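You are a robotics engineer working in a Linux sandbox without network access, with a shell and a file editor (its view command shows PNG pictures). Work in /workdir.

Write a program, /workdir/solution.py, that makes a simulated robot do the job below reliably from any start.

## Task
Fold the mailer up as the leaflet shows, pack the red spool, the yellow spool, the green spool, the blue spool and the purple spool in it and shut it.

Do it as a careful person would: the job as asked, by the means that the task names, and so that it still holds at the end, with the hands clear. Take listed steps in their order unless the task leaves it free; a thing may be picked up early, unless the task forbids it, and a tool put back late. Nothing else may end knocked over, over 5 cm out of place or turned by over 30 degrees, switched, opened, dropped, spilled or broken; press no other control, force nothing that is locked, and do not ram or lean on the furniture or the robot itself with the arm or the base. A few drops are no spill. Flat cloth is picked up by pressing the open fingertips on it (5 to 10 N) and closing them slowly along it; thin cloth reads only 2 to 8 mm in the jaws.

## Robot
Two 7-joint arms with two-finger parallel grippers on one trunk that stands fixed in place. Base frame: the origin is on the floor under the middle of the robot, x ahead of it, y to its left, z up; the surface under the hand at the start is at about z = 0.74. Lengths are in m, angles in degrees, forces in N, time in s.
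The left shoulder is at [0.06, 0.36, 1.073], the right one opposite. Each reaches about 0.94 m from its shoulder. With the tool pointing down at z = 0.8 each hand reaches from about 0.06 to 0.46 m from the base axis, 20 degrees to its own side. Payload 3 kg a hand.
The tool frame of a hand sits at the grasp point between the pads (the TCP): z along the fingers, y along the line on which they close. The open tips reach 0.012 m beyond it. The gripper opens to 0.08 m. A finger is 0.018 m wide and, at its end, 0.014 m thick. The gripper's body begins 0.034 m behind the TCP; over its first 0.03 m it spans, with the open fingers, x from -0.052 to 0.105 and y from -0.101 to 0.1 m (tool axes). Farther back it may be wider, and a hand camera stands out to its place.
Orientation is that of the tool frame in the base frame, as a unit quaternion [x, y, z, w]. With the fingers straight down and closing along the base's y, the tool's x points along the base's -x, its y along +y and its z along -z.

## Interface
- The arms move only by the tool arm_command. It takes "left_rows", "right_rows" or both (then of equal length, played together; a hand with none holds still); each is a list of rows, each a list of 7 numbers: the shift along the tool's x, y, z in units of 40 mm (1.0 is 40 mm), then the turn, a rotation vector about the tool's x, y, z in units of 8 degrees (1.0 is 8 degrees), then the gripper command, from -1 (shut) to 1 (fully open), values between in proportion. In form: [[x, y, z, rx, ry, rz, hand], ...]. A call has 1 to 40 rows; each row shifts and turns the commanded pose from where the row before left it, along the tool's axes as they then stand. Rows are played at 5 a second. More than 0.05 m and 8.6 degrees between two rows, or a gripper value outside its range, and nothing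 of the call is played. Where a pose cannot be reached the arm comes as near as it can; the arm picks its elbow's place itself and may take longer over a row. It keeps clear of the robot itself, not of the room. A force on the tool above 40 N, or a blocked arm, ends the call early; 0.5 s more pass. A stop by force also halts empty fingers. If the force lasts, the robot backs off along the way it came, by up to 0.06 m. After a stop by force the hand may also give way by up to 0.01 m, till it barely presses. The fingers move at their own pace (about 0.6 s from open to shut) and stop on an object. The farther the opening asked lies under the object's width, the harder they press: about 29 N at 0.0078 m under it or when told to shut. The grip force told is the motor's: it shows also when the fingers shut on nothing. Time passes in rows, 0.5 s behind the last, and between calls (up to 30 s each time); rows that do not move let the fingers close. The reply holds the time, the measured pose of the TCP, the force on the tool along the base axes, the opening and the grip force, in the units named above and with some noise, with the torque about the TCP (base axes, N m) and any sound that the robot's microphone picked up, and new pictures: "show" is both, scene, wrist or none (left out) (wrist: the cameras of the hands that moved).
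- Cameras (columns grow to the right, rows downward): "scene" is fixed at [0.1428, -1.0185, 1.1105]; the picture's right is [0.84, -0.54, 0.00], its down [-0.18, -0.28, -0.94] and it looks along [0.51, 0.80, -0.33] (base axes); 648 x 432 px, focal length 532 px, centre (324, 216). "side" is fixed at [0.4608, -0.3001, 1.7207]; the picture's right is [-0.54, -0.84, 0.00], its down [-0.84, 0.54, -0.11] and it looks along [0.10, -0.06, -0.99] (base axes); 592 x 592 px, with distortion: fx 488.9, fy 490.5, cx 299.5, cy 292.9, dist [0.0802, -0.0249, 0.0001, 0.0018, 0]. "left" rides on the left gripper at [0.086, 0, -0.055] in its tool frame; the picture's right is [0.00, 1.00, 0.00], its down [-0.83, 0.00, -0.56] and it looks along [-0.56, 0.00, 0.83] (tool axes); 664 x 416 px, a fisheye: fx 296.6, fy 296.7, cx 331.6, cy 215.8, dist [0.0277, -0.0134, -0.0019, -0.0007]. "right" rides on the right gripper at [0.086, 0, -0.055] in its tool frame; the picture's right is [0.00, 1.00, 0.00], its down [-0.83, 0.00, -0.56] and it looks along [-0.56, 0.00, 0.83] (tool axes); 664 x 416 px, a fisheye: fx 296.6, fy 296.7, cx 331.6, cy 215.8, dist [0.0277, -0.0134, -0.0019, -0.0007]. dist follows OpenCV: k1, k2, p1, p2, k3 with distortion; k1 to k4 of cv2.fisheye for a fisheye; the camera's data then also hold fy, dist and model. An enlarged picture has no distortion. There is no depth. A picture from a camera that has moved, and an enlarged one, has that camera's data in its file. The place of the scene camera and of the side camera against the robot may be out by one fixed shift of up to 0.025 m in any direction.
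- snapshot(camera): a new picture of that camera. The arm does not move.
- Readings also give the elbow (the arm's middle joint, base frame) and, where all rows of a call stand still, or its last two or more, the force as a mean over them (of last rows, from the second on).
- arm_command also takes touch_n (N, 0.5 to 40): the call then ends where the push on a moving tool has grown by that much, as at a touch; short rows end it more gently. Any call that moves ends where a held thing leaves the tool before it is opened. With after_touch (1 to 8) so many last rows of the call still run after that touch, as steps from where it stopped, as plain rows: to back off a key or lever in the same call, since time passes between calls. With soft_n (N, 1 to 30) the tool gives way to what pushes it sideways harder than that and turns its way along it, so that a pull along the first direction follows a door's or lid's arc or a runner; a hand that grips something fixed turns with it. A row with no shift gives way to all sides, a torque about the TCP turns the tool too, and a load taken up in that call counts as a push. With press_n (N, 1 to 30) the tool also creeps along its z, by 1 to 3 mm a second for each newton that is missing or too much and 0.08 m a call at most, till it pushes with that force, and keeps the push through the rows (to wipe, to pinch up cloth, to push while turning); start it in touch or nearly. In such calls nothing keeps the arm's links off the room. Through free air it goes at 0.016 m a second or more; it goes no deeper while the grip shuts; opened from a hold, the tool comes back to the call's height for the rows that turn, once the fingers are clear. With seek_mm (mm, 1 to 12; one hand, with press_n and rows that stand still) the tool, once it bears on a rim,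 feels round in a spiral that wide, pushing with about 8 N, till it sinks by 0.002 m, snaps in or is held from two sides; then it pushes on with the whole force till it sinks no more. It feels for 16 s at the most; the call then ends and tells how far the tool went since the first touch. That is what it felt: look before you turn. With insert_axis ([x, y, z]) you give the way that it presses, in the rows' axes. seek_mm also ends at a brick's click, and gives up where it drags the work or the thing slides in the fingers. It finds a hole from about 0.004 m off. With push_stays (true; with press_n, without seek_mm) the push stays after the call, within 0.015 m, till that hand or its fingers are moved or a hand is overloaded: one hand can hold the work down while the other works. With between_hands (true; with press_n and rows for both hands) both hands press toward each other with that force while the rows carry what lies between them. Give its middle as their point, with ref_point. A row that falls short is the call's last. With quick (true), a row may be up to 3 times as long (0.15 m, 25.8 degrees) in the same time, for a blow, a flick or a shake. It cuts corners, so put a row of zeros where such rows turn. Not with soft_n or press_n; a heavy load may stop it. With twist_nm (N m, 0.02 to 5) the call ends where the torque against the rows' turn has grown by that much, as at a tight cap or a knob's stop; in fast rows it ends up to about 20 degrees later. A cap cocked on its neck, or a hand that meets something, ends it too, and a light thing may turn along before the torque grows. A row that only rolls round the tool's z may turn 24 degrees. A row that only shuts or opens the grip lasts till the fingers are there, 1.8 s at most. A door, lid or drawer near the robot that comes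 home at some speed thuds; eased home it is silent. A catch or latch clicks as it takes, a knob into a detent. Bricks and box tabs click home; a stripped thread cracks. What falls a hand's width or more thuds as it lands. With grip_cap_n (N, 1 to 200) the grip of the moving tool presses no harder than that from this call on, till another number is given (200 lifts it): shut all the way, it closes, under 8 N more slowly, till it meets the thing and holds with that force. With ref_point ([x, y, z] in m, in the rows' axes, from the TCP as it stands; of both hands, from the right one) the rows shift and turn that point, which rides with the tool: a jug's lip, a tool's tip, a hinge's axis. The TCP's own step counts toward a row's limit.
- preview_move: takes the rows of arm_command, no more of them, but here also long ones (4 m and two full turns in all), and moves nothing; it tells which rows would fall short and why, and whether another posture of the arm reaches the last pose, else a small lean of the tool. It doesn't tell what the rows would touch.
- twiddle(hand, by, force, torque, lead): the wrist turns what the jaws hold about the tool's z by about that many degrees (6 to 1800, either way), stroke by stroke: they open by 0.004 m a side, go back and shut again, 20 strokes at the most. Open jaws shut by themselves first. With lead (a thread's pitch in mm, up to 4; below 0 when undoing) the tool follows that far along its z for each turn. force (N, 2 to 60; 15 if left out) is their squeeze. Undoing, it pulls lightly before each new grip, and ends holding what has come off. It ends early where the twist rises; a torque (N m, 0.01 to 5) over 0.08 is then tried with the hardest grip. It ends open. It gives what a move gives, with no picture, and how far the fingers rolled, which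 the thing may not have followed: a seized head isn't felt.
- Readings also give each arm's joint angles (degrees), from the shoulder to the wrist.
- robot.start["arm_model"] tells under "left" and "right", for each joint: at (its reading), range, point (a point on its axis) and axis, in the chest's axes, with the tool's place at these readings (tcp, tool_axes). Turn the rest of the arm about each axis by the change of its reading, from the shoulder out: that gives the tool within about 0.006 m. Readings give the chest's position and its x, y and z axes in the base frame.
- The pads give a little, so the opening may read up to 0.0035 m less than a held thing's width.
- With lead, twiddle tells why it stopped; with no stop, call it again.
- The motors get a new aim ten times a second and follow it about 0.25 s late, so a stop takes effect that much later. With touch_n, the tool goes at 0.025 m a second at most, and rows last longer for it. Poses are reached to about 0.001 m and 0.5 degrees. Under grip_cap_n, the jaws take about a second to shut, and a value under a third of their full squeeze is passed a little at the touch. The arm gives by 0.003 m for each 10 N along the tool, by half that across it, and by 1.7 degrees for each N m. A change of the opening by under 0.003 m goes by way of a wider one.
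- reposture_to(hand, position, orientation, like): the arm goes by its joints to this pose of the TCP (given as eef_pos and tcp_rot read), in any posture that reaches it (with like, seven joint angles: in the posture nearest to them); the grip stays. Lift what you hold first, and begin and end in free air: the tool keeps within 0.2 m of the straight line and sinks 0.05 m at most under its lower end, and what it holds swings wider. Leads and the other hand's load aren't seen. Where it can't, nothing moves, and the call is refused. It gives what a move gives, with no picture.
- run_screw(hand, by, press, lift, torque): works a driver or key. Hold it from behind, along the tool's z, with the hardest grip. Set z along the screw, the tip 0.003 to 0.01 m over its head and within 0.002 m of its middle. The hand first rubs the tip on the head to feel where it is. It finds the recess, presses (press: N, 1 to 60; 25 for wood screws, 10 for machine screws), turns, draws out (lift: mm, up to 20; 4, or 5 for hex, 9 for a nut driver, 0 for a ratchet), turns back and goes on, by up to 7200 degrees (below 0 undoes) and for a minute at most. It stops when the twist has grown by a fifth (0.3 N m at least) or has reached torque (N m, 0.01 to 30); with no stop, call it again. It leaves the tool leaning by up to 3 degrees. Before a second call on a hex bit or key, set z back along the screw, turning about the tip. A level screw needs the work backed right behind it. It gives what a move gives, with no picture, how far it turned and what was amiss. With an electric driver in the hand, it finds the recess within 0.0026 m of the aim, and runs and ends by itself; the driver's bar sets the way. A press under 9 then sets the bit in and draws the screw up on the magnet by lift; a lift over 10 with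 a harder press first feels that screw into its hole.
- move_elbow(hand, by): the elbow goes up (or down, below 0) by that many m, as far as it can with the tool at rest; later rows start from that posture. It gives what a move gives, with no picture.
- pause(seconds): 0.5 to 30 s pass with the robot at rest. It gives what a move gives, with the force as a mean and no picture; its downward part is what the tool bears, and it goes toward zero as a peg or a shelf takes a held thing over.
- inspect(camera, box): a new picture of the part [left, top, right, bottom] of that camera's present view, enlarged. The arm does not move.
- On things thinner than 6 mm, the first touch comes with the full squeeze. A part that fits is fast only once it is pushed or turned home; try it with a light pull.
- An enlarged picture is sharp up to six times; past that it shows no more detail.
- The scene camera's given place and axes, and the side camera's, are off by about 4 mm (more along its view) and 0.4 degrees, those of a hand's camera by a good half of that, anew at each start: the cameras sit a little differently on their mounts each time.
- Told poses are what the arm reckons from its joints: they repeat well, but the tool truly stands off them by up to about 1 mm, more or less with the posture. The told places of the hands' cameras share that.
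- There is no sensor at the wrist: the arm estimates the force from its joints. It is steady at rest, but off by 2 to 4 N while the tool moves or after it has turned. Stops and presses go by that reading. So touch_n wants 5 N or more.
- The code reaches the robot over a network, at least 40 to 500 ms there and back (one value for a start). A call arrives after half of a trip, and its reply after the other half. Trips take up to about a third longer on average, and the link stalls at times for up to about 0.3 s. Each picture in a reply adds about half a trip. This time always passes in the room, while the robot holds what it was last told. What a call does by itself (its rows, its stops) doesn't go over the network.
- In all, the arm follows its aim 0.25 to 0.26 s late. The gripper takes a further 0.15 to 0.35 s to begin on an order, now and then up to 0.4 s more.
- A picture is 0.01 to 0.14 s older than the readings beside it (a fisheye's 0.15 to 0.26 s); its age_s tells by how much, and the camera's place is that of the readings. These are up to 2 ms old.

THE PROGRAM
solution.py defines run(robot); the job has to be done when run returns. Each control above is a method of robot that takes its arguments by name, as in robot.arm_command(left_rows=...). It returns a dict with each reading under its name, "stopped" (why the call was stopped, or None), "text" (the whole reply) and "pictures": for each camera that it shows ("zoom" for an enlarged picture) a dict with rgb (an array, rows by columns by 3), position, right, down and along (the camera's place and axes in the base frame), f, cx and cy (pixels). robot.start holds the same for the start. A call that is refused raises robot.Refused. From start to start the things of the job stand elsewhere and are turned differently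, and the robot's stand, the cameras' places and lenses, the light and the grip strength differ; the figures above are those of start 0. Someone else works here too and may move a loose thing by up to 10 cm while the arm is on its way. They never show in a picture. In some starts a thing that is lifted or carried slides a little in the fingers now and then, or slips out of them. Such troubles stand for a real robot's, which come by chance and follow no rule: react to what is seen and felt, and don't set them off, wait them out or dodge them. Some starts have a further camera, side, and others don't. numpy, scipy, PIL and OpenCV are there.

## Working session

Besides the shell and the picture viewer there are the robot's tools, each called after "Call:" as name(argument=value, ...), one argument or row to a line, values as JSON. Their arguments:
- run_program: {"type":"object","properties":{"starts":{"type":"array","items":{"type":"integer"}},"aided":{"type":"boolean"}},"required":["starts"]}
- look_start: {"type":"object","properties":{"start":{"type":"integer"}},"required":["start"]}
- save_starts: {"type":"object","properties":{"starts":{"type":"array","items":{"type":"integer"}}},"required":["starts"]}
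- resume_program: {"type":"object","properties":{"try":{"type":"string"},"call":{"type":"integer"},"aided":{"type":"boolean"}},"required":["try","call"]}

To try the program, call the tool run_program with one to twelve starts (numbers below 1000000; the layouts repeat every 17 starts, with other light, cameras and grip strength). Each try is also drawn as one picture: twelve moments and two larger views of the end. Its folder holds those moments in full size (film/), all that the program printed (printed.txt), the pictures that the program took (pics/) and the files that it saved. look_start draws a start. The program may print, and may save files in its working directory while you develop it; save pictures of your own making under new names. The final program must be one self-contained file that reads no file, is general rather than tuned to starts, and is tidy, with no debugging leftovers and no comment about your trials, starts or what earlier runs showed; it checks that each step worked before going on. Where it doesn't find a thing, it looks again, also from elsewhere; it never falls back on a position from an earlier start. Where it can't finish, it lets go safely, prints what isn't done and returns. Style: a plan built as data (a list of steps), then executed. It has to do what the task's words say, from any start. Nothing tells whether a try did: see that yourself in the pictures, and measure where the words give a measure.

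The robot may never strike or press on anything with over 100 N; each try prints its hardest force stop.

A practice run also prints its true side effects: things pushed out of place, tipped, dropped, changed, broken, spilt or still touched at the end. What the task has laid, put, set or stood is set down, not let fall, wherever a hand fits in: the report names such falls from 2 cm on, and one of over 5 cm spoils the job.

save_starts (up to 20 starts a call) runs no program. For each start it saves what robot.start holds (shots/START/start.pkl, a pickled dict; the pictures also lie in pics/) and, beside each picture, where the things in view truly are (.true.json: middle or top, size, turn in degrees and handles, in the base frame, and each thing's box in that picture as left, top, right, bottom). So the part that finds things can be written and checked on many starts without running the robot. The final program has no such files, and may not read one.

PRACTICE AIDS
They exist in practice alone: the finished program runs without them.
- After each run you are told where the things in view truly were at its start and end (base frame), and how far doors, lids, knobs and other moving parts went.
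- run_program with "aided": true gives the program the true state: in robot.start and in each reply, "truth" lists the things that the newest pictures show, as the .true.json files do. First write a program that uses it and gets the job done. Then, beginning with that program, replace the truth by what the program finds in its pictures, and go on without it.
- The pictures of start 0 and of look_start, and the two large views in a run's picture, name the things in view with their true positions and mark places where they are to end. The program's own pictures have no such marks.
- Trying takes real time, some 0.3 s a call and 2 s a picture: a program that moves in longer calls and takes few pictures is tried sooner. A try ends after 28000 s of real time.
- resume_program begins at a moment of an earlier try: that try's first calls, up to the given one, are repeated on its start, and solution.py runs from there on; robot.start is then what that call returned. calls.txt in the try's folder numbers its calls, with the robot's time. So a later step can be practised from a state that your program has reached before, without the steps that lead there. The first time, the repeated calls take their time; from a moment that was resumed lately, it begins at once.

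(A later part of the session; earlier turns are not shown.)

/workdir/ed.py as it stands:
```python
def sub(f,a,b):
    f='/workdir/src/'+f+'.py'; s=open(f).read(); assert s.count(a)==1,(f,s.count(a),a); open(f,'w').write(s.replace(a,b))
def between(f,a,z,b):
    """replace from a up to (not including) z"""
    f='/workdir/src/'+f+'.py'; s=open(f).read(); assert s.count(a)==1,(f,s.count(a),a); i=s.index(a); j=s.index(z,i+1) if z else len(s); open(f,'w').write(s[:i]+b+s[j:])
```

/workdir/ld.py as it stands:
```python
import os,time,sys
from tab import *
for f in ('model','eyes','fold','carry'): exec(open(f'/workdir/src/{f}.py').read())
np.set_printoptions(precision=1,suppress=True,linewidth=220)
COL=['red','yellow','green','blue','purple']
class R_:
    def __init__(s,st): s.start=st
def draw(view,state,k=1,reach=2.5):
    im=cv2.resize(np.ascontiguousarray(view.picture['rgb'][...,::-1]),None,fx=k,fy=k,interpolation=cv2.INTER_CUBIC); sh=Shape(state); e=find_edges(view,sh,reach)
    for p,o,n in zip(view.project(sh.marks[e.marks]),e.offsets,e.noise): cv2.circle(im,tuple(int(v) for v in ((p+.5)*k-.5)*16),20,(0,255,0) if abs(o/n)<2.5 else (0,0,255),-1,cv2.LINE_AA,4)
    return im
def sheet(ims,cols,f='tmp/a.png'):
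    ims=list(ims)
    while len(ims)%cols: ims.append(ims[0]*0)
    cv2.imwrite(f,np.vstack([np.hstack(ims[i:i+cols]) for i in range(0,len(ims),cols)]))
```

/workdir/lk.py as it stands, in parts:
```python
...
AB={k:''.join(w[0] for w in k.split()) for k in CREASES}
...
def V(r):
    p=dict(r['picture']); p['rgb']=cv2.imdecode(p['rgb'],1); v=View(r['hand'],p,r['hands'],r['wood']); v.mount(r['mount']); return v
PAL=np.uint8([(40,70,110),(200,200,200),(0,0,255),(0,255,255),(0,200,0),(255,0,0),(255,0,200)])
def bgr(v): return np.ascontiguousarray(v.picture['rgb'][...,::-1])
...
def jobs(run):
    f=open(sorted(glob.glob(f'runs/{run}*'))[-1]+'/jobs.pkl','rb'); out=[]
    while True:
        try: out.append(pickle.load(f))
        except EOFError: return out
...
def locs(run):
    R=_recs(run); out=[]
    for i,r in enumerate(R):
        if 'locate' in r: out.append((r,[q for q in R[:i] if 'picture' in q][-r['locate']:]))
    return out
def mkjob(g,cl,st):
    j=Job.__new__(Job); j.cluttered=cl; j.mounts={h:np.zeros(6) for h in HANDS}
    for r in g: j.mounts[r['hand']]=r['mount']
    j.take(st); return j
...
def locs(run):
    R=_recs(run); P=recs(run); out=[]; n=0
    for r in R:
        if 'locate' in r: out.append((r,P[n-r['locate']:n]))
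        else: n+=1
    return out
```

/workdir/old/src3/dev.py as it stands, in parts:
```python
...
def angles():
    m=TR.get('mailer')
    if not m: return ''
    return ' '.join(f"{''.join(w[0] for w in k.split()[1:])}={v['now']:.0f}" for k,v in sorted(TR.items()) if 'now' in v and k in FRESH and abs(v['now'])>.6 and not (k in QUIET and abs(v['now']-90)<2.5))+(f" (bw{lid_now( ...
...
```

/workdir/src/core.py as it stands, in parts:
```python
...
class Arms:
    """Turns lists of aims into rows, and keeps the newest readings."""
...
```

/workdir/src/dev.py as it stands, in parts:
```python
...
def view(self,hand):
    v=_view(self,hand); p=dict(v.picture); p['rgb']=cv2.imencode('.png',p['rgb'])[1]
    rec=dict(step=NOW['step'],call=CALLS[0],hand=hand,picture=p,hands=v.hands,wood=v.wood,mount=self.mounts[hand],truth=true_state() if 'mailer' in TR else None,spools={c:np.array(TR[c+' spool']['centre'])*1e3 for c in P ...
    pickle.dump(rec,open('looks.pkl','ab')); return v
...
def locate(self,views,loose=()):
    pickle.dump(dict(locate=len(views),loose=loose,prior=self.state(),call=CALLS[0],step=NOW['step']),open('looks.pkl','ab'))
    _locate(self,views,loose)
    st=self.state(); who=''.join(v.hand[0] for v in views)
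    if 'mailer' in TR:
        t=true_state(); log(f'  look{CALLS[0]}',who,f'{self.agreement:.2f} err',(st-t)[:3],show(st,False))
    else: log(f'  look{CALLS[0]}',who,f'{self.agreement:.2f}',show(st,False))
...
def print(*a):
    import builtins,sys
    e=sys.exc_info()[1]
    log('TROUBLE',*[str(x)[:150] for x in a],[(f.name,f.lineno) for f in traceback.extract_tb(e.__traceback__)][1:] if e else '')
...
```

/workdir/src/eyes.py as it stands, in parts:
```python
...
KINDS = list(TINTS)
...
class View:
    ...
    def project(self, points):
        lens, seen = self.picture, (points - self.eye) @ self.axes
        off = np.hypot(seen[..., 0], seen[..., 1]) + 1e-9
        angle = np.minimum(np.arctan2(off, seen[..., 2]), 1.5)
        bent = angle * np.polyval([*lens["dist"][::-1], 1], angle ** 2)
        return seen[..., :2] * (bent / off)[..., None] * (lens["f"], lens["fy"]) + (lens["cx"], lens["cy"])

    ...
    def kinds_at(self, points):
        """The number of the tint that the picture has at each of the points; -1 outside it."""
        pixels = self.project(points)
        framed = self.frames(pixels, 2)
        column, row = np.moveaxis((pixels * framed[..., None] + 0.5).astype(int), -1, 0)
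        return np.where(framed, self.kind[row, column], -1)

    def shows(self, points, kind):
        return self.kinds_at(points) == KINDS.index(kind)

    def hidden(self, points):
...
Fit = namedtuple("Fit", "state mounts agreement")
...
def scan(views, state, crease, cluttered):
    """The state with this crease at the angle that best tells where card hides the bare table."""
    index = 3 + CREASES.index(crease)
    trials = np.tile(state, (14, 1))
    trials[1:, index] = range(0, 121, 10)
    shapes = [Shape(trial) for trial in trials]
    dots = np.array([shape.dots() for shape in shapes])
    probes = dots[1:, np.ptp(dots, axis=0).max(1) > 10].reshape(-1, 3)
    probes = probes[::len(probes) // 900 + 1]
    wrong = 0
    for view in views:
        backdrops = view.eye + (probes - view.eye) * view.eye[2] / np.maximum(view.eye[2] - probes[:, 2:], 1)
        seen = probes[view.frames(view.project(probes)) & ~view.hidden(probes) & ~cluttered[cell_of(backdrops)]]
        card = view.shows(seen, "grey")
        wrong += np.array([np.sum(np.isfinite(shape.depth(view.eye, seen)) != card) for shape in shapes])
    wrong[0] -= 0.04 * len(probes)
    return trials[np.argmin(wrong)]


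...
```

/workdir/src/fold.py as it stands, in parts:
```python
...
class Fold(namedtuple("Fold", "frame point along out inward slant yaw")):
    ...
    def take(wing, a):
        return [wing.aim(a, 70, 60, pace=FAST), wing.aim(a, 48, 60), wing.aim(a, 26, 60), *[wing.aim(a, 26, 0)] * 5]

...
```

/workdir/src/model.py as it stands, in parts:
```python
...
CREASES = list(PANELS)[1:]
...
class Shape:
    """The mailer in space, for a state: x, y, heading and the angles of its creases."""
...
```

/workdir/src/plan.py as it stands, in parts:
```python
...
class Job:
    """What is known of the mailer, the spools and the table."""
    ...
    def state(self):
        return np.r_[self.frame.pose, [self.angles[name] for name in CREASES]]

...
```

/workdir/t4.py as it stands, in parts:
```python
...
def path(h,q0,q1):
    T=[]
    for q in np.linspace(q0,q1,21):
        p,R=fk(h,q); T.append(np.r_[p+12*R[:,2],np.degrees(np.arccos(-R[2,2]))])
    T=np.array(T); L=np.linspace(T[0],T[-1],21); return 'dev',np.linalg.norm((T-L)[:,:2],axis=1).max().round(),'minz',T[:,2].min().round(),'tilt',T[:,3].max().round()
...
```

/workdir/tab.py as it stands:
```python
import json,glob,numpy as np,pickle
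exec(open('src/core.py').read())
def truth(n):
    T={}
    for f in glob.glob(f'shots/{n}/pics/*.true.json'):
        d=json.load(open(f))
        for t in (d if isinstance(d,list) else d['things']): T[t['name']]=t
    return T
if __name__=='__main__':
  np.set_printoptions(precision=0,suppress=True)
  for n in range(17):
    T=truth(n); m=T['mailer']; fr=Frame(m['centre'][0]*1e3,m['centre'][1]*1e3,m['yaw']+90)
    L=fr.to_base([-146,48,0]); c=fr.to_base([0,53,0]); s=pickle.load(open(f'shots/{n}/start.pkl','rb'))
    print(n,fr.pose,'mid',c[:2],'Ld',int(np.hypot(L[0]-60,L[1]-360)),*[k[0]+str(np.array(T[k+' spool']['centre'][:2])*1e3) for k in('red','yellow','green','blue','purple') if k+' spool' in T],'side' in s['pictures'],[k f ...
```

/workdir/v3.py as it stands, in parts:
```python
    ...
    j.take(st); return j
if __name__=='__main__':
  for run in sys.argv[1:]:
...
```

View /workdir/runs/076_start140/film.png

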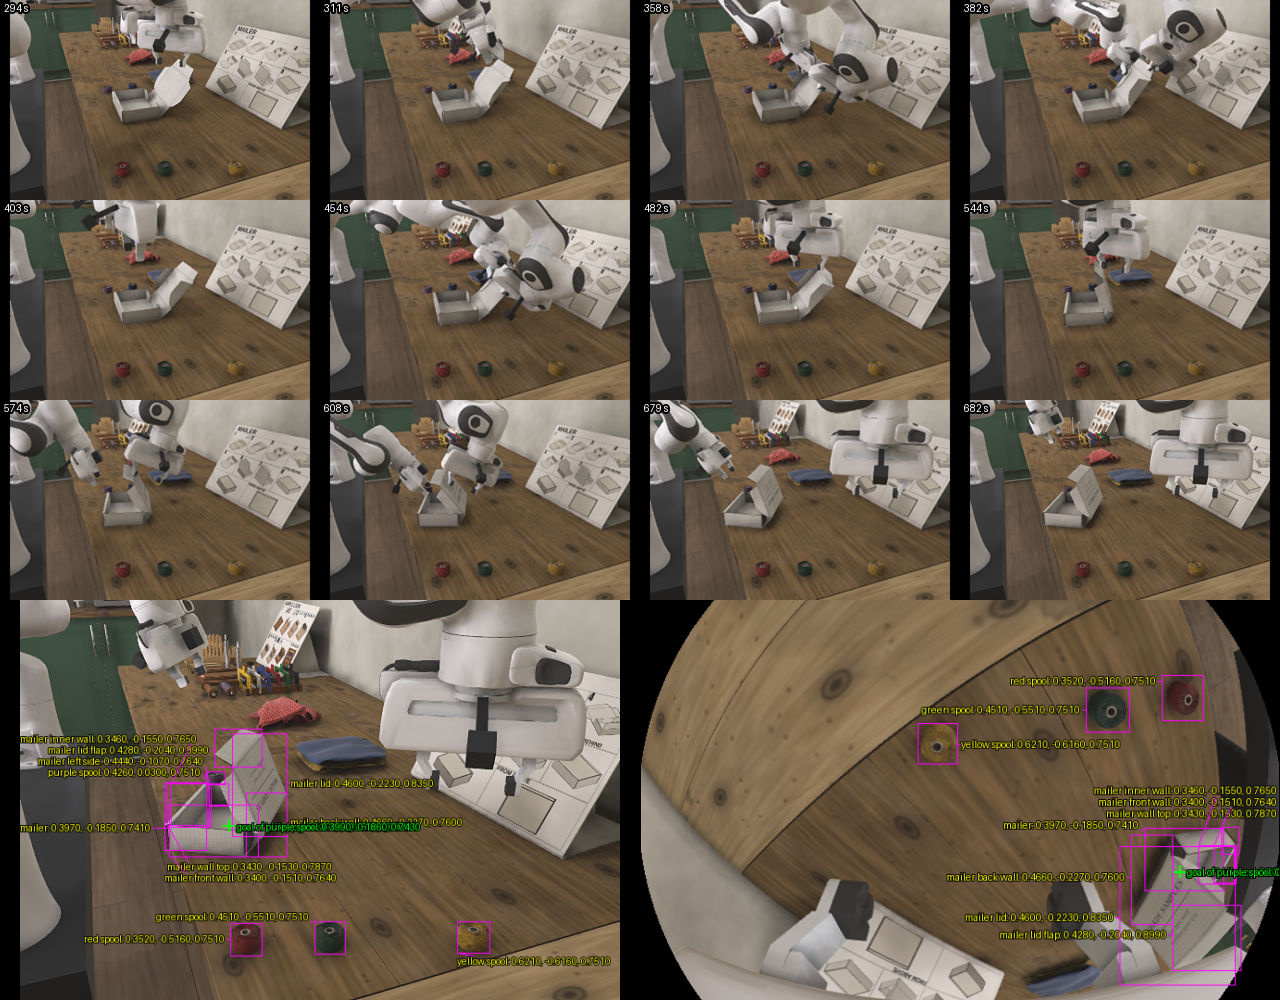

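```bash
cd /workdir && for d in runs/067* runs/068*; do echo -n "$(basename $d): "; sed 's/  */ /g; s/\[ /[/g; s/\. / /g; s/\.\]/]/g' $d/log.txt | awk '/## fold the wings/{f=1} /## pack the red/{f=0} f' > tmp/w.txt; grep look tmp/w.txt | grep -oE ' 0\.[0-9]+ | (bw|l|f|lw|rw)[0-9]+' | tr -d '\n'; echo -n ' | '; grep '^ \.' tmp/w.txt | sed -n '1p;9p' | grep -oE 'o[0-9.]+' | tr '\n' ' '; echo -n '| '; sed 's/  */ /g' $d/log.txt | awk '/## shut/{f=1} f' | grep look | grep -oE 'lr? 0\.[0-9]+ | (bw|l|f)[0-9]+' | tr -d '\n'; echo; done; ./lg 067_start140 | awk '/## shut/{f=1} f' | cut -c1-190
```

```text
067_start140:  0.80  bw44 l9 f55 lw52 rw102 | o2.5 o2.2 o5.0 o4.0 | lr 0.74  bw45 l8 f56l 0.94  bw91 l50 f56lr 0.84  bw88 l95 f88
067_start142:  0.86  bw44 l9 f56 lw103 rw102 | o2.3 o2.5 o5.0 o4.3 | lr 0.85  bw44 l9 f56l 0.96  bw91 l50 f56lr 0.89  bw88 l94 f88
067_start143:  0.63  bw43 l9 f91 lw50 rw103 | o2.6 o2.4 o5.0 o4.3 | lr 0.68  bw45 l8 f91l 0.95  bw91 l50 f91lr 0.83  bw89 l93 f88
067_start144:  0.72  0.9  bw43 l9 f54 lw50 rw102 | o2.4 o2.4 o5.2 o4.0 | lr 0.72  bw44 l9 f55l 0.98  bw91 l50 f55lr 0.82  bw90 l91 f88
067_start145:  0.76  bw44 l10 f56 lw102 rw102 | o2.4 o2.4 o5.0 o4.3 | lr 0.75  bw43 l10 f56l 0.94  bw91 l50 f56lr 0.88  bw88 l95 f88
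067_start147:  0.61  bw43 l9 f94 lw50 rw101 | o2.4 o2.2 o5.0 o4.0 | lr 0.65  bw44 l8 f95l 0.88  bw86 l46 f95lr 0.81  bw90 l92 f88
067_start148:  0.74  0.9  bw42 l11 f121 lw103 rw102 | o2.5 o2.2 o5.0 o4.2 | lr 0.74  bw46 l7 f121l 0.93  bw91 l50 f121lr 0.88  bw88 l94 f88
067_start149:  0.78  bw43 l10 f55 lw50 rw101 | o2.4 o2.1 o4.8 o3.9 | lr 0.77  bw43 l10 f55l 0.90  bw91 l50 f55lr 0.83  bw88 l94 f88
067_start151:  0.74  bw44 l9 f55 lw51 rw102 | o2.3 o2.3 o4.6 o4.0 | lr 0.75  bw43 l10 f54l 0.89  bw91 l50 f54lr 0.81  bw88 l95 f88
067_start152:  0.79  bw44 l9 f55 lw102 rw101 | o2.3 o2.3 o5.1 o4.3 | lr 0.77  bw43 l10 f55l 0.87  bw91 l50 f55lr 0.86  bw89 l94 f88
068_start201:  0.79  bw45 l8 f55 lw49 rw102 | o2.6 o2.6 o6.2 o4.6 | lr 0.82  bw46 l7 f56l 0.95  bw91 l50 f56lr 0.83  bw88 l93 f88
068_start203:  0.85  bw44 l8 f56 lw103 rw102 | o2.6 o2.5 o5.0 o4.6 | lr 0.85  bw45 l8 f56l 0.91  bw91 l50 f56lr 0.88  bw93 l89 f88
068_start204:  0.73  bw43 l9 f56 lw51 rw102 | o2.3 o2.3 o4.7 o3.9 | lr 0.70  bw45 l8 f57l 0.74  bw90 l50 f57lr 0.82  bw87 l94 f88
068_start205:  0.83  bw44 l8 f55 lw102 rw102 | o2.5 o2.5 o5.0 o4.5 | lr 0.82  bw44 l9 f55l 0.94  bw91 l50 f55lr 0.88  bw88 l95 f88
068_start206:  0.79  bw45 l7 f56 lw50 rw102 | o2.7 o2.6 o5.1 o4.6 | lr 0.82  bw44 l8 f55l 0.89  bw86 l46 f55lr 0.82  bw88 l94 f88
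068_start207:  0.76  bw43 l10 f56 lw50 rw102 | o2.6 o2.6 o5.2 o4.4 | lr 0.75  bw45 l8 f59l 0.91  bw91 l50 f59lr 0.83  bw91 l90 f88
068_start209:  0.84  bw44 l8 f56 lw102 rw102 | o2.6 o2.6 o5.2 o4.4 | lr 0.83  bw45 l8 f56l 0.98  bw91 l50 f56lr 0.87  bw89 l94 f88
068_start214:  0.78  bw43 l10 f55 lw49 rw103 | o2.6 o2.6 o5.2 o4.4 | lr 0.76  bw45 l8 f55l 0.98  bw91 l50 f55lr 0.82  bw87 l94 f88
## shut the lid 245 479
 .246 482s 487,-178,-3 bw44 l8 f51 lw104 rw104 t0 | [-170 73 215] F[-1 -2 -0] o59.5 g0 j-1 | [170 70 214] F[2 0 -0] o59.5 g0 j-1
 look248 lr 0.74 err [0.6 1.4 -0.2] 488,-177,-3 wt87 bw45 l8 f56 ls94 lbe93 lw51 rs93 rbe96 rw92
 .249 486s 487,-178,-3 wt85 iw94 bw44 l8 f51 rw104 t0 | [-109 -67 57] F[1 -2 -1] o79.4 g0 j-55 | [28 213 216] F[0 -1 2] o0.0 g31 j-1
 .250 488s 488,-178,-3 wt85 iw94 bw45 l8 f51 rw104 t0 | [-109 -67 46] F[-3 -4 18] o79.0 g0 j-45 | [28 212 216] F[1 -1 2] o0.0 g31 j-1
 .251 493s 488,-178,-3 bw91 l52 f51 lw103 rw103 t0 | [-108 -68 46] F[-1 -3 14] o79.4 g0 j-45 | [17 43 81] F[4 2 4] o80.0 g0 j1
 .252 496s 485,-178,-4 wt85 iw94 bw90 l50 f51 rw103 t0 | [-15 -110 74] F[-0 -2 -1] o75.6 g0 j-20 | [16 47 81] F[2 0 3] o80.0 g0 j1
 look253 l 0.94 err [0 0.4 -0.2] 485,-178,-4 bw91 l50 f56 ls94 lbe93 lw51 rs96 rbe96 rw92
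 .254 498s 481,-179,-4 wt85 iw94 bw90 l67 f51 rw103 t0 | [-16 -106 74] F[-1 -2 -1] o75.6 g0 j-20 | [17 40 57] F[1 -0 2] o80.0 g0 j1
 .255 503s 486,-179,-4 wt85 iw94 bw89 l71 f108 rw103 t0 | [-17 -58 61] F[-0 -6 2] o75.6 g0 j-18 | [18 35 57] F[3 3 1] o80.0 g0 j1
 .256 504s 487,-179,-4 wt85 iw94 bw88 l78 f102 rw103 t0 | [-17 -62 52] F[-1 -6 -1] o75.6 g0 j-18 | [18 35 48] F[1 3 7] o80.0 g0 j1
 .257 505s 483,-179,-4 wt85 iw94 bw86 l81 f92 rw103 t0 | [-18 -97 60] F[0 -2 -1] o75.6 g0 j-20 | [17 38 46] F[2 0 5] o80.0 g0 j1
 .258 506s 484,-179,-4 wt85 iw94 bw87 l89 f90 rw103 t0 | [-17 -98 60] F[-0 -2 -0] o75.6 g0 j-20 | [18 39 36] F[0 -2 4] o80.0 g0 j1
 .259 508s 485,-180,-4 wt85 iw94 bw87 l93 f86 rw103 t0 | [-18 -99 60] F[0 -2 -1] o75.6 g0 j-20 | [17 39 30] F[1 -3 6] o80.0 g0 j0
 .260 511s 485,-180,-4 wt85 iw94 bw87 l94 f86 rw103 t0 | [-18 -99 60] F[-0 -2 -1] o75.6 g0 j-20 | [17 39 30] F[1 -1 5] o80.0 g0 j0
 .261 513s 485,-180,-4 wt85 iw94 bw87 l94 f86 t0 | [-18 -99 60] F[0 -2 -2] o75.6 g0 j-20 | [17 45 102] F[2 -0 1] o80.0 g0 j1
 .262 516s 485,-180,-4 bw87 l94 lw103 rw103 t0 | [-173 71 215] F[-2 -2 -1] o59.5 g0 j1 | [168 70 215] F[0 1 1] o60.1 g0 j-0
 look264 lr 0.84 err [0.2 1.3 -0.6] 485,-179,-5 bw88 l95 f88 ls98 lbe93 lw53 rs99 rbe96 rw92
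## take the hands away 264 516
 .265 517s 485,-180,-4 bw87 l94 lw103 rw103 t0 | [-173 71 215] F[-2 -2 -1] o59.5 g0 j1 | [168 70 215] F[-0 1 2] o60.1 g0 j-0
 .266 519s 485,-180,-4 bw87 l94 lw103 rw103 t0 | [-173 71 215] F[-1 -2 -1] o59.5 g0 j1 | [168 70 215] F[-0 1 2] o60.1 g0 j-0
 .267 521s 485,-180,-4 wt85 bw87 l94 lw103 t0 | [-173 71 215] F[-1 -1 -1] o59.5 g0 j1 | [432 135 216] F[2 -1 0] o70.1 g0 j6
 .268 524s 485,-180,-4 bw87 lw103 rw103 t0 | [-459 -19 215] F[-1 -2 -0] o69.4 g0 j-3 | [431 136 216] F[2 0 2] o70.1 g0 j6
```

```bash
cd /workdir; cat lk.py; ./mk
```

```text
exec(open("ld.py").read())
exec(open('src/plan.py').read())
AB={k:''.join(w[0] for w in k.split()) for k in CREASES}
def recs(run):
    f=open(sorted(glob.glob(f'runs/{run}*'))[-1]+'/looks.pkl','rb'); out=[]
    while True:
        try: out.append(pickle.load(f))
        except EOFError: return out
def V(r):
    p=dict(r['picture']); p['rgb']=cv2.imdecode(p['rgb'],1); v=View(r['hand'],p,r['hands'],r['wood']); v.mount(r['mount']); return v
PAL=np.uint8([(40,70,110),(200,200,200),(0,0,255),(0,255,255),(0,200,0),(255,0,0),(255,0,200)])
def bgr(v): return np.ascontiguousarray(v.picture['rgb'][...,::-1])
def sh(st): return ' '.join(f"{AB[k]}{v:.0f}" for k,v in zip(CREASES,st[3:]) if abs(v)>1.5)
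def jobs(run):
    f=open(sorted(glob.glob(f'runs/{run}*'))[-1]+'/jobs.pkl','rb'); out=[]
    while True:
        try: out.append(pickle.load(f))
        except EOFError: return out
_recs=recs
def recs(run): return [r for r in _recs(run) if 'picture' in r]
def locs(run):
    R=_recs(run); out=[]
    for i,r in enumerate(R):
        if 'locate' in r: out.append((r,[q for q in R[:i] if 'picture' in q][-r['locate']:]))
    return out
def mkjob(g,cl,st):
    j=Job.__new__(Job); j.cluttered=cl; j.mounts={h:np.zeros(6) for h in HANDS}
    for r in g: j.mounts[r['hand']]=r['mount']
    j.take(st); return j
_W={}
def woods(run):
    if run not in _W:
        R=[r for r in _recs(run) if 'picture' in r]; _W[run]={h:V({**next(r for r in R if r['hand']==h),'wood':None}).wood for h in HANDS}
    return _W[run]
def recs(run):
    R=[r for r in _recs(run) if 'picture' in r]
    if run[:3]<='057':
        for r in R: r['wood']=woods(run)[r['hand']]
    return R
def locs(run):
    R=_recs(run); P=recs(run); out=[]; n=0
    for r in R:
        if 'locate' in r: out.append((r,P[n-r['locate']:n]))
        else: n+=1
    return out
```

```bash
cd /workdir && cat ld.py; cat > v13.py <<'EOF'
exec(open('lk.py').read())
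rows=[]
for run in ['067_start143','067_start148']:
    L=[(r,g) for r,g in locs(run) if r['step'].startswith('fold the wings')]
    r,g=L[-1]; row=[]
    for q in g:
        v=V(q); im=bgr(v).copy(); k=PAL[v.kind]
        for p in v.project(Shape(q['truth']).marks[::2]): cv2.circle(k,tuple(np.int32(p)),1,(0,255,0),-1)
        row+= [im[:, 100:580],k[:,100:580]]
    rows.append(np.hstack(row))
cv2.imwrite('tmp/a.png',cv2.resize(np.vstack(rows),None,fx=.8,fy=.8))
EOF
python3 v13.py
```

```text
import os,time,sys
from tab import *
for f in ('model','eyes','fold','carry'): exec(open(f'/workdir/src/{f}.py').read())
np.set_printoptions(precision=1,suppress=True,linewidth=220)
COL=['red','yellow','green','blue','purple']
class R_:
    def __init__(s,st): s.start=st
def draw(view,state,k=1,reach=2.5):
    im=cv2.resize(np.ascontiguousarray(view.picture['rgb'][...,::-1]),None,fx=k,fy=k,interpolation=cv2.INTER_CUBIC); sh=Shape(state); e=find_edges(view,sh,reach)
    for p,o,n in zip(view.project(sh.marks[e.marks]),e.offsets,e.noise): cv2.circle(im,tuple(int(v) for v in ((p+.5)*k-.5)*16),20,(0,255,0) if abs(o/n)<2.5 else (0,0,255),-1,cv2.LINE_AA,4)
    return im
def sheet(ims,cols,f='tmp/a.png'):
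    ims=list(ims)
    while len(ims)%cols: ims.append(ims[0]*0)
    cv2.imwrite(f,np.vstack([np.hstack(ims[i:i+cols]) for i in range(0,len(ims),cols)]))
```

View /workdir/tmp/a.png

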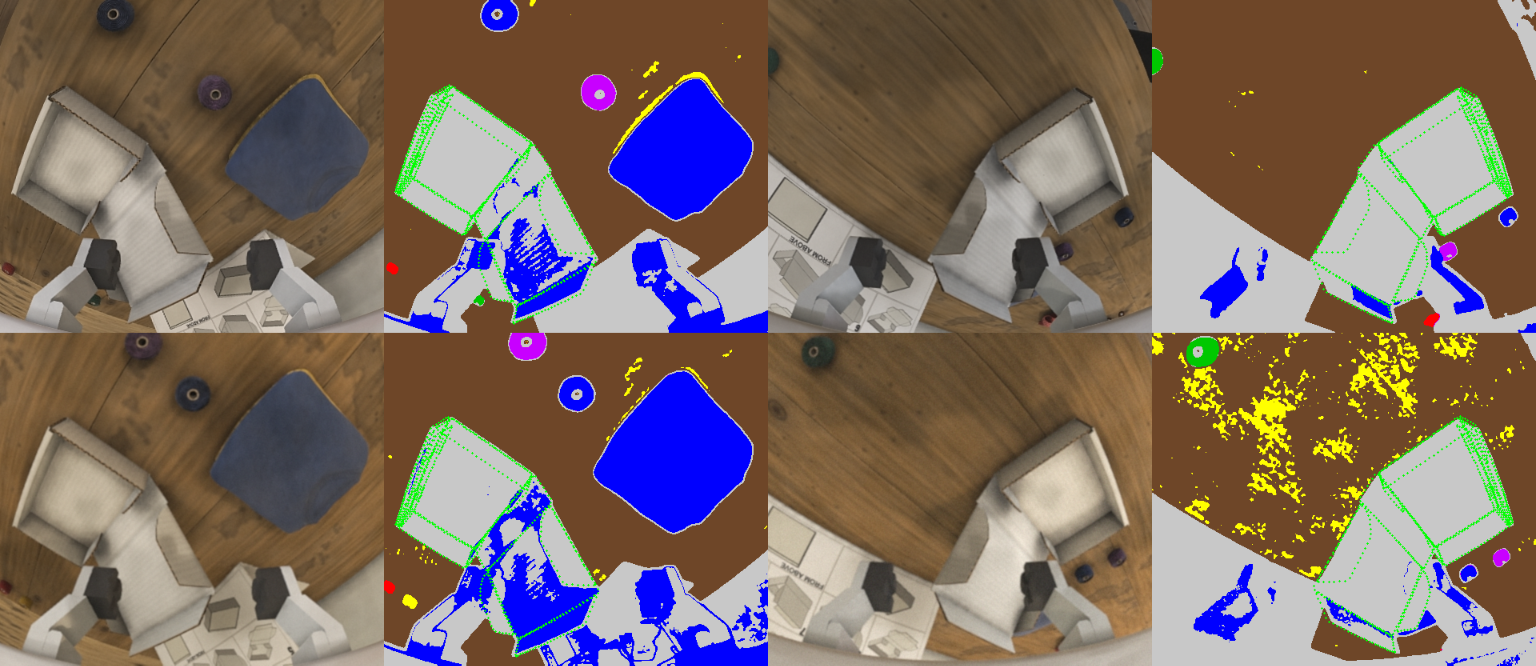

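```bash
cd /workdir && cat > tmp/e.py <<'EOF'
from ed import *
sub('eyes','''    def shows(self, points, kind):
        return self.kinds_at(points) == KINDS.index(kind)
''','''    def shows(self, points, *kinds):
        return np.isin(self.kinds_at(points), [KINDS.index(kind) for kind in kinds])
''')
sub('eyes','''card = view.shows(seen, "grey")
''','''card = view.shows(seen, "grey", "blue")    # in the shade it looks blue
''')
EOF
PYTHONPATH=. python3 tmp/e.py
python3 - <<'EOF'
s=open('/workdir/lk.py').read()
s=s.replace("    j.take(st); return j","""    j.take(Fit(st,j.mounts,1)); j.arms=Arms.__new__(Arms); j.arms.clicks=2*(j.angles['inner wall']>80); return j""")
open('/workdir/lk.py','w').write(s)
EOF
cat > v14.py <<'EOF'
exec(open('lk.py').read())
from multiprocessing import Pool
cv2.setNumThreads(1)
_tk=Job.take
def tk(self,f): self.agreement=f.agreement; _tk(self,f)
Job.take=tk
def one(run):
    cl=jobs(run)[0][2]['cluttered'] if run[:3]!='076' else jobs('067_start140')[0][2]['cluttered']; out=run[4:]+':'
    for r,g in locs(run):
        if not r['loose']: continue
        pr=r['prior'].copy()
        if r['step'].startswith('shut') and run[:3]!='076':
            pr[3+CREASES.index('left wing')]=102
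            if pr[3+CREASES.index('lid')]<50: pr[3+CREASES.index('flap')]=55
        j=mkjob(g,cl,pr); j.locate([V(q) for q in g],r['loose'])
        out+=f" |{j.agreement:.2f} "+' '.join(f"{AB[k]}{j.angles[k]:.0f}" for k in r['loose'])
        t=g[-1]['truth']
        if t is not None:
            e=max(abs(j.angles[k]-t[3+CREASES.index(k)]) for k in r['loose']); ep=np.hypot(*(j.state()-t)[:2])
            if e>6 or ep>3: out+=f"(!{e:.0f},{ep:.0f})"
    return out
if __name__=='__main__':
    runs=[os.path.basename(d) for d in sorted(glob.glob('runs/06[78]*')+glob.glob('runs/076*'))]
    with Pool(4) as p:
        for o in p.map(one,runs): print(o)
EOF
nproc; time OMP_NUM_THREADS=1 OPENBLAS_NUM_THREADS=1 python3 v14.py
```

```text
2
start140: |0.97 rs-1 |0.98 rs76 |0.96 ls-1 |0.99 ls76 |0.95 fw-1 wt2 |0.94 fw-0 wt7 |0.97 fw16 wt11 |0.85 bw44 l8 |0.80 bw44 l9 lw52 rw102 f55(!52,2) |0.81 bw43 l9 |0.77 bw88 l92
start142: |0.97 rs-1 |0.99 rs76 |0.98 ls-1 |0.99 ls75 |0.93 fw-1 wt2 |0.98 fw12 wt9 |0.86 bw45 l8 |0.86 bw43 l10 lw103 rw102 f56 |0.85 bw44 l9 |0.83 bw88 l92
start143: |0.97 rs-1 |0.98 rs76 |0.96 ls-1 |0.99 ls76 |0.93 fw-1 wt2 |0.97 fw6 wt9 |0.98 fw16 wt14 |0.81 bw45 l8 |0.78 bw42 l11 lw51 rw102 f56(!53,1) |0.83 bw43 l10 |0.83 bw88 l94
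start144: |0.96 rs-1 |0.95 rs78 |0.98 ls-1 |0.72 ls77 |0.97 fw-1 wt1 |0.97 fw11 wt10 |0.86 bw45 l7 |0.74 bw43 l9 lw50 rw102 f54(!53,1) |0.80 bw43 l9 |0.86 bw89 l93
start145: |0.97 rs-1 |0.99 rs74(!6,1) |0.97 ls-0 |0.99 ls76 |0.97 fw-0 wt1 |0.97 fw12 wt8 |0.79 bw45 l7 |0.76 bw43 l10 lw102 rw102 f55 |0.75 bw43 l11 |0.88 bw92 l92(!5,3)
start147: |0.98 rs-1 |0.99 rs75 |0.97 ls-0 |0.81 ls77 |0.97 fw-1 wt1 |0.97 fw13 wt9 |0.86 bw45 l7 |0.74 bw42 l11 lw50 rw102 f54(!54,1) |0.83 bw43 l9 |0.85 bw90 l93
start148: |0.98 rs-0 |0.99 rs74 |0.92 ls-0 |0.98 ls77 |0.97 fw0 wt1 |0.98 fw12 wt8 |0.84 bw44 l8 |0.85 bw43 l11 lw103 rw102 f55 |0.85 bw43 l11 |0.88 bw88 l94
start149: |0.97 rs-1 |0.99 rs74 |0.97 ls-0 |0.99 ls76 |0.96 fw-1 wt2 |0.96 fw12 wt8 |0.87 bw45 l8 |0.79 bw43 l10 lw50 rw101 f55(!53,1) |0.81 bw43 l10 |0.87 bw88 l93
start151: |0.98 rs-1 |0.98 rs73(!6,1) |0.97 ls-0 |0.95 ls77 |0.98 fw-1 wt1 |0.93 fw9 wt12(!6,1) |0.82 bw45 l7 |0.75 bw44 l9 lw51 rw102 f54(!53,0) |0.82 bw43 l10 |0.73 bw88 l92
start152: |0.98 rs-1 |0.98 rs75 |0.97 ls-0 |0.70 ls77 |0.99 fw-1 wt2 |0.98 fw11 wt7 |0.81 bw45 l7 |0.80 bw43 l10 lw102 rw101 f55 |0.77 bw43 l10 |0.86 bw92 l92
start201: |0.98 rs-1 |0.99 rs76 |0.93 ls-1 |0.99 ls75 |0.98 fw-0 wt1 |0.97 fw5 wt6 |0.97 fw17 wt12 |0.84 bw46 l7 |0.79 bw45 l9 lw49 rw102 f55 |0.86 bw45 l8 |0.87 bw88 l93
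start203: |0.98 rs-0 |0.98 rs73 |0.95 ls-1 |0.99 ls75 |0.96 fw-0 wt1 |0.97 fw13 wt8 |0.86 bw45 l6 |0.86 bw44 l9 lw103 rw101 f55 |0.85 bw44 l8 |0.88 bw92 l91
start204: |0.97 rs-1 |0.97 rs76 |0.97 ls-0 |0.99 ls75 |0.94 fw-0 wt1 |0.97 fw14 wt6 |0.82 bw45 l8 |0.74 bw43 l9 lw51 rw101 f56 |0.77 bw43 l10 |0.86 bw87 l94
start205: |0.97 rs-1 |0.99 rs75 |0.98 ls-1 |0.76 ls61 |0.96 fw-1 wt3 |0.98 fw12 wt10 |0.87 bw46 l6 |0.84 bw44 l9 lw102 rw102 f55 |0.82 bw44 l9 |0.86 bw88 l92
start206: |0.98 rs-1 |0.98 rs76 |0.96 ls-1 |0.99 ls75 |0.97 fw-1 wt2 |0.97 fw11 wt10 |0.80 bw48 l4 |0.79 bw44 l8 lw50 rw102 f55 |0.85 bw43 l8 |0.87 bw88 l94
start207: |0.97 rs-1 |0.98 rs76 |0.96 ls-1 |0.99 ls76 |0.95 fw-1 wt2 |0.97 fw13 wt6 |0.84 bw45 l7 |0.77 bw43 l10 lw52 rw102 f56 |0.82 bw43 l10 |0.87 bw92 l90
start209: |0.98 rs-0 |0.98 rs75 |0.97 ls-1 |0.98 ls76 |0.95 fw-1 wt3 |0.95 fw10 wt12 |0.79 fw93 |0.92 ls88 rs86 fw50 |0.85 bw46 l5 |0.84 bw44 l8 lw102 rw102 f55 |0.84 bw44 l9 |0.86 bw92 l92
start214: |0.98 rs-0 |0.98 rs74 |0.97 ls-0 |1.00 ls77 |0.96 fw-1 wt1 |0.97 fw13 wt7 |0.87 bw45 l6 |0.79 bw43 l10 lw49 rw103 f55 |0.85 bw44 l8 |0.87 bw88 l95
start140: |0.91 bw43 l9 lw-0 rw58 f2 |0.76 bw41 l8 lw108 rw23 f2(!80,2) |0.88 bw39 l8 lw107 rw106 f3 |0.76 bw37 l9 lw40 rw105 f55(!64,2) |0.77 bw37 l9 |0.66 bw91 l14(!39,27) |0.49 bw85 l21 lw111 rw109 f28(!33,23) |0.77 bw64 l36(!16,4) |0.83 bw53 l51 lw113 rw106 f49(!9,1) |0.86 bw58 l46(!7,2) |0.86 bw53 l57 lw122 rw109 f46(!18,1) |0.85 bw53 l57
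real	0m33.019s
user	0m55.688s
sys	0m0.680s
```

```bash
cd /workdir && for d in runs/058* runs/067* runs/068* runs/074*; do echo -n "$(basename $d): "; sed 's/  */ /g; s/\[ /[/g; s/\. / /g; s/\.\]/]/g' $d/log.txt | awk '/## shut/{f=1} f' | grep '^ \.' | sed -n '3p;10,13p' | sed 's/.*| //; s/ o.*//' | tr '\n' ' '; echo; done
```

```text
058_start119: [30 213 216] F[1 1 -2] [18 39 35] F[0 -0 -1] [17 39 31] F[0 0 1] [17 40 30] F[0 1 0] [17 46 101] F[2 1 -5] 
058_start120: [30 211 216] F[-2 2 -0] [18 41 36] F[-1 -0 2] [18 40 32] F[-1 1 4] [18 40 31] F[-2 1 3] [18 47 103] F[0 3 -0] 
058_start121: [28 212 216] F[-0 -3 1] [16 39 36] F[0 -4 5] [17 40 31] F[-1 -5 6] [18 40 30] F[-0 -4 4] [18 46 102] F[1 -4 -0] 
058_start122: [31 212 216] F[-1 -1 4] [19 39 36] F[-2 -0 5] [19 39 31] F[-1 0 7] [18 39 31] F[-1 1 6] [19 45 103] F[-1 0 5] 
058_start124: [27 212 215] F[-6 2 3] [17 39 36] F[-7 1 6] [17 39 31] F[-6 -0 6] [17 39 30] F[-7 -0 5] [18 45 102] F[-6 2 1] 
058_start129: [29 213 216] F[-1 1 -5] [19 39 35] F[-0 0 -3] [19 40 30] F[-0 -0 -1] [19 40 30] F[0 0 -3] [19 46 101] F[-1 1 -5] 
058_start133: [27 213 215] F[1 4 1] [18 40 36] F[-1 2 3] [18 39 31] F[-3 2 4] [18 39 31] F[-3 3 4] [18 45 102] F[2 4 -3] 
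058_start135: 
067_start140: [28 212 216] F[1 -1 2] [18 39 36] F[0 -2 4] [17 39 30] F[1 -3 6] [17 39 30] F[1 -1 5] [17 45 102] F[2 -0 1] 
067_start142: [30 211 215] F[3 1 -2] [17 38 35] F[3 1 0] [17 38 30] F[3 1 2] [17 38 30] F[2 1 0] [17 44 101] F[3 3 -3] 
067_start143: [27 214 216] F[-0 2 0] [19 39 35] F[-1 1 2] [19 39 30] F[1 -1 6] [19 39 29] F[1 1 5] [20 45 101] F[1 -0 2] 
067_start144: [29 215 216] F[-2 -4 -1] [19 39 35] F[-2 -4 3] [18 39 30] F[-4 -6 5] [18 39 30] F[-3 -5 3] [18 44 101] F[-4 -5 -2] 
067_start145: [28 212 217] F[-1 2 -2] [18 39 35] F[-0 -0 1] [18 40 31] F[-1 -1 4] [18 40 30] F[-2 -0 2] [18 44 101] F[-1 0 -4] 
067_start147: [27 212 215] F[-2 -0 -3] [18 39 36] F[-4 -1 0] [18 38 30] F[-4 -2 2] [18 38 30] F[-2 -1 -0] [18 44 102] F[-3 -1 -4] 
067_start148: [27 212 216] F[0 -2 -1] [17 40 36] F[1 -2 1] [17 40 31] F[1 -2 2] [17 40 31] F[0 -1 2] [18 46 102] F[1 -1 -3] 
067_start149: [31 211 214] F[0 -1 2] [20 39 36] F[1 -3 6] [21 39 30] F[0 -4 6] [21 39 30] F[-0 -3 5] [20 44 102] F[1 -1 2] 
067_start151: [31 212 216] F[-3 1 -3] [20 38 33] F[-2 1 -1] [20 38 29] F[-2 -2 0] [20 38 29] F[-1 -1 -1] [20 44 100] F[-2 -1 -4] 
067_start152: [27 212 216] F[-0 0 -1] [18 40 34] F[-1 -0 3] [18 39 30] F[-1 -3 4] [18 39 30] F[-1 -1 3] [18 45 101] F[-2 -0 0] 
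068_start201: [29 211 216] F[6 -3 3] [19 37 36] F[5 -5 6] [19 38 31] F[5 -4 6] [19 38 31] F[6 -3 6] [19 44 102] F[6 -3 3] 
068_start203: [28 212 215] F[-1 -5 -0] [20 37 36] F[-0 -4 4] [20 39 31] F[-1 -7 6] [20 39 30] F[-1 -6 4] [19 45 102] F[-1 -5 -1] 
068_start204: [29 214 216] F[-2 0 -0] [19 37 36] F[-3 1 3] [20 38 31] F[-3 -1 4] [20 38 30] F[-2 1 3] [20 44 102] F[-3 1 0] 
068_start205: [29 212 216] F[2 -2 2] [19 39 35] F[2 -3 4] [19 40 30] F[1 -4 5] [19 40 30] F[0 -3 4] [19 46 100] F[3 -1 1] 
068_start206: [29 214 215] F[3 -3 -1] [20 38 35] F[2 -2 2] [20 39 30] F[2 -2 4] [20 39 30] F[2 -2 2] [20 45 101] F[0 -4 -3] 
068_start207: [28 211 215] F[-1 2 0] [20 38 35] F[-1 1 2] [19 39 31] F[-1 -1 4] [19 39 31] F[-1 0 2] [20 45 102] F[-0 1 -1] 
068_start209: [28 213 217] F[2 -1 -1] [19 38 34] F[-0 -3 2] [19 39 29] F[0 -2 4] [19 39 29] F[-1 -1 3] [19 45 101] F[0 -0 -1] 
068_start214: [29 213 215] F[4 -6 0] [19 37 36] F[3 -8 4] [20 38 31] F[3 -6 5] [20 38 31] F[3 -6 3] [19 45 102] F[3 -5 0] 
074_start207: [31 218 216] F[-2 2 0] [20 40 36] F[1 1 5] [19 41 30] F[-0 1 5] [19 41 30] F[-0 1 4] [19 47 102] F[-1 1 0] 
```

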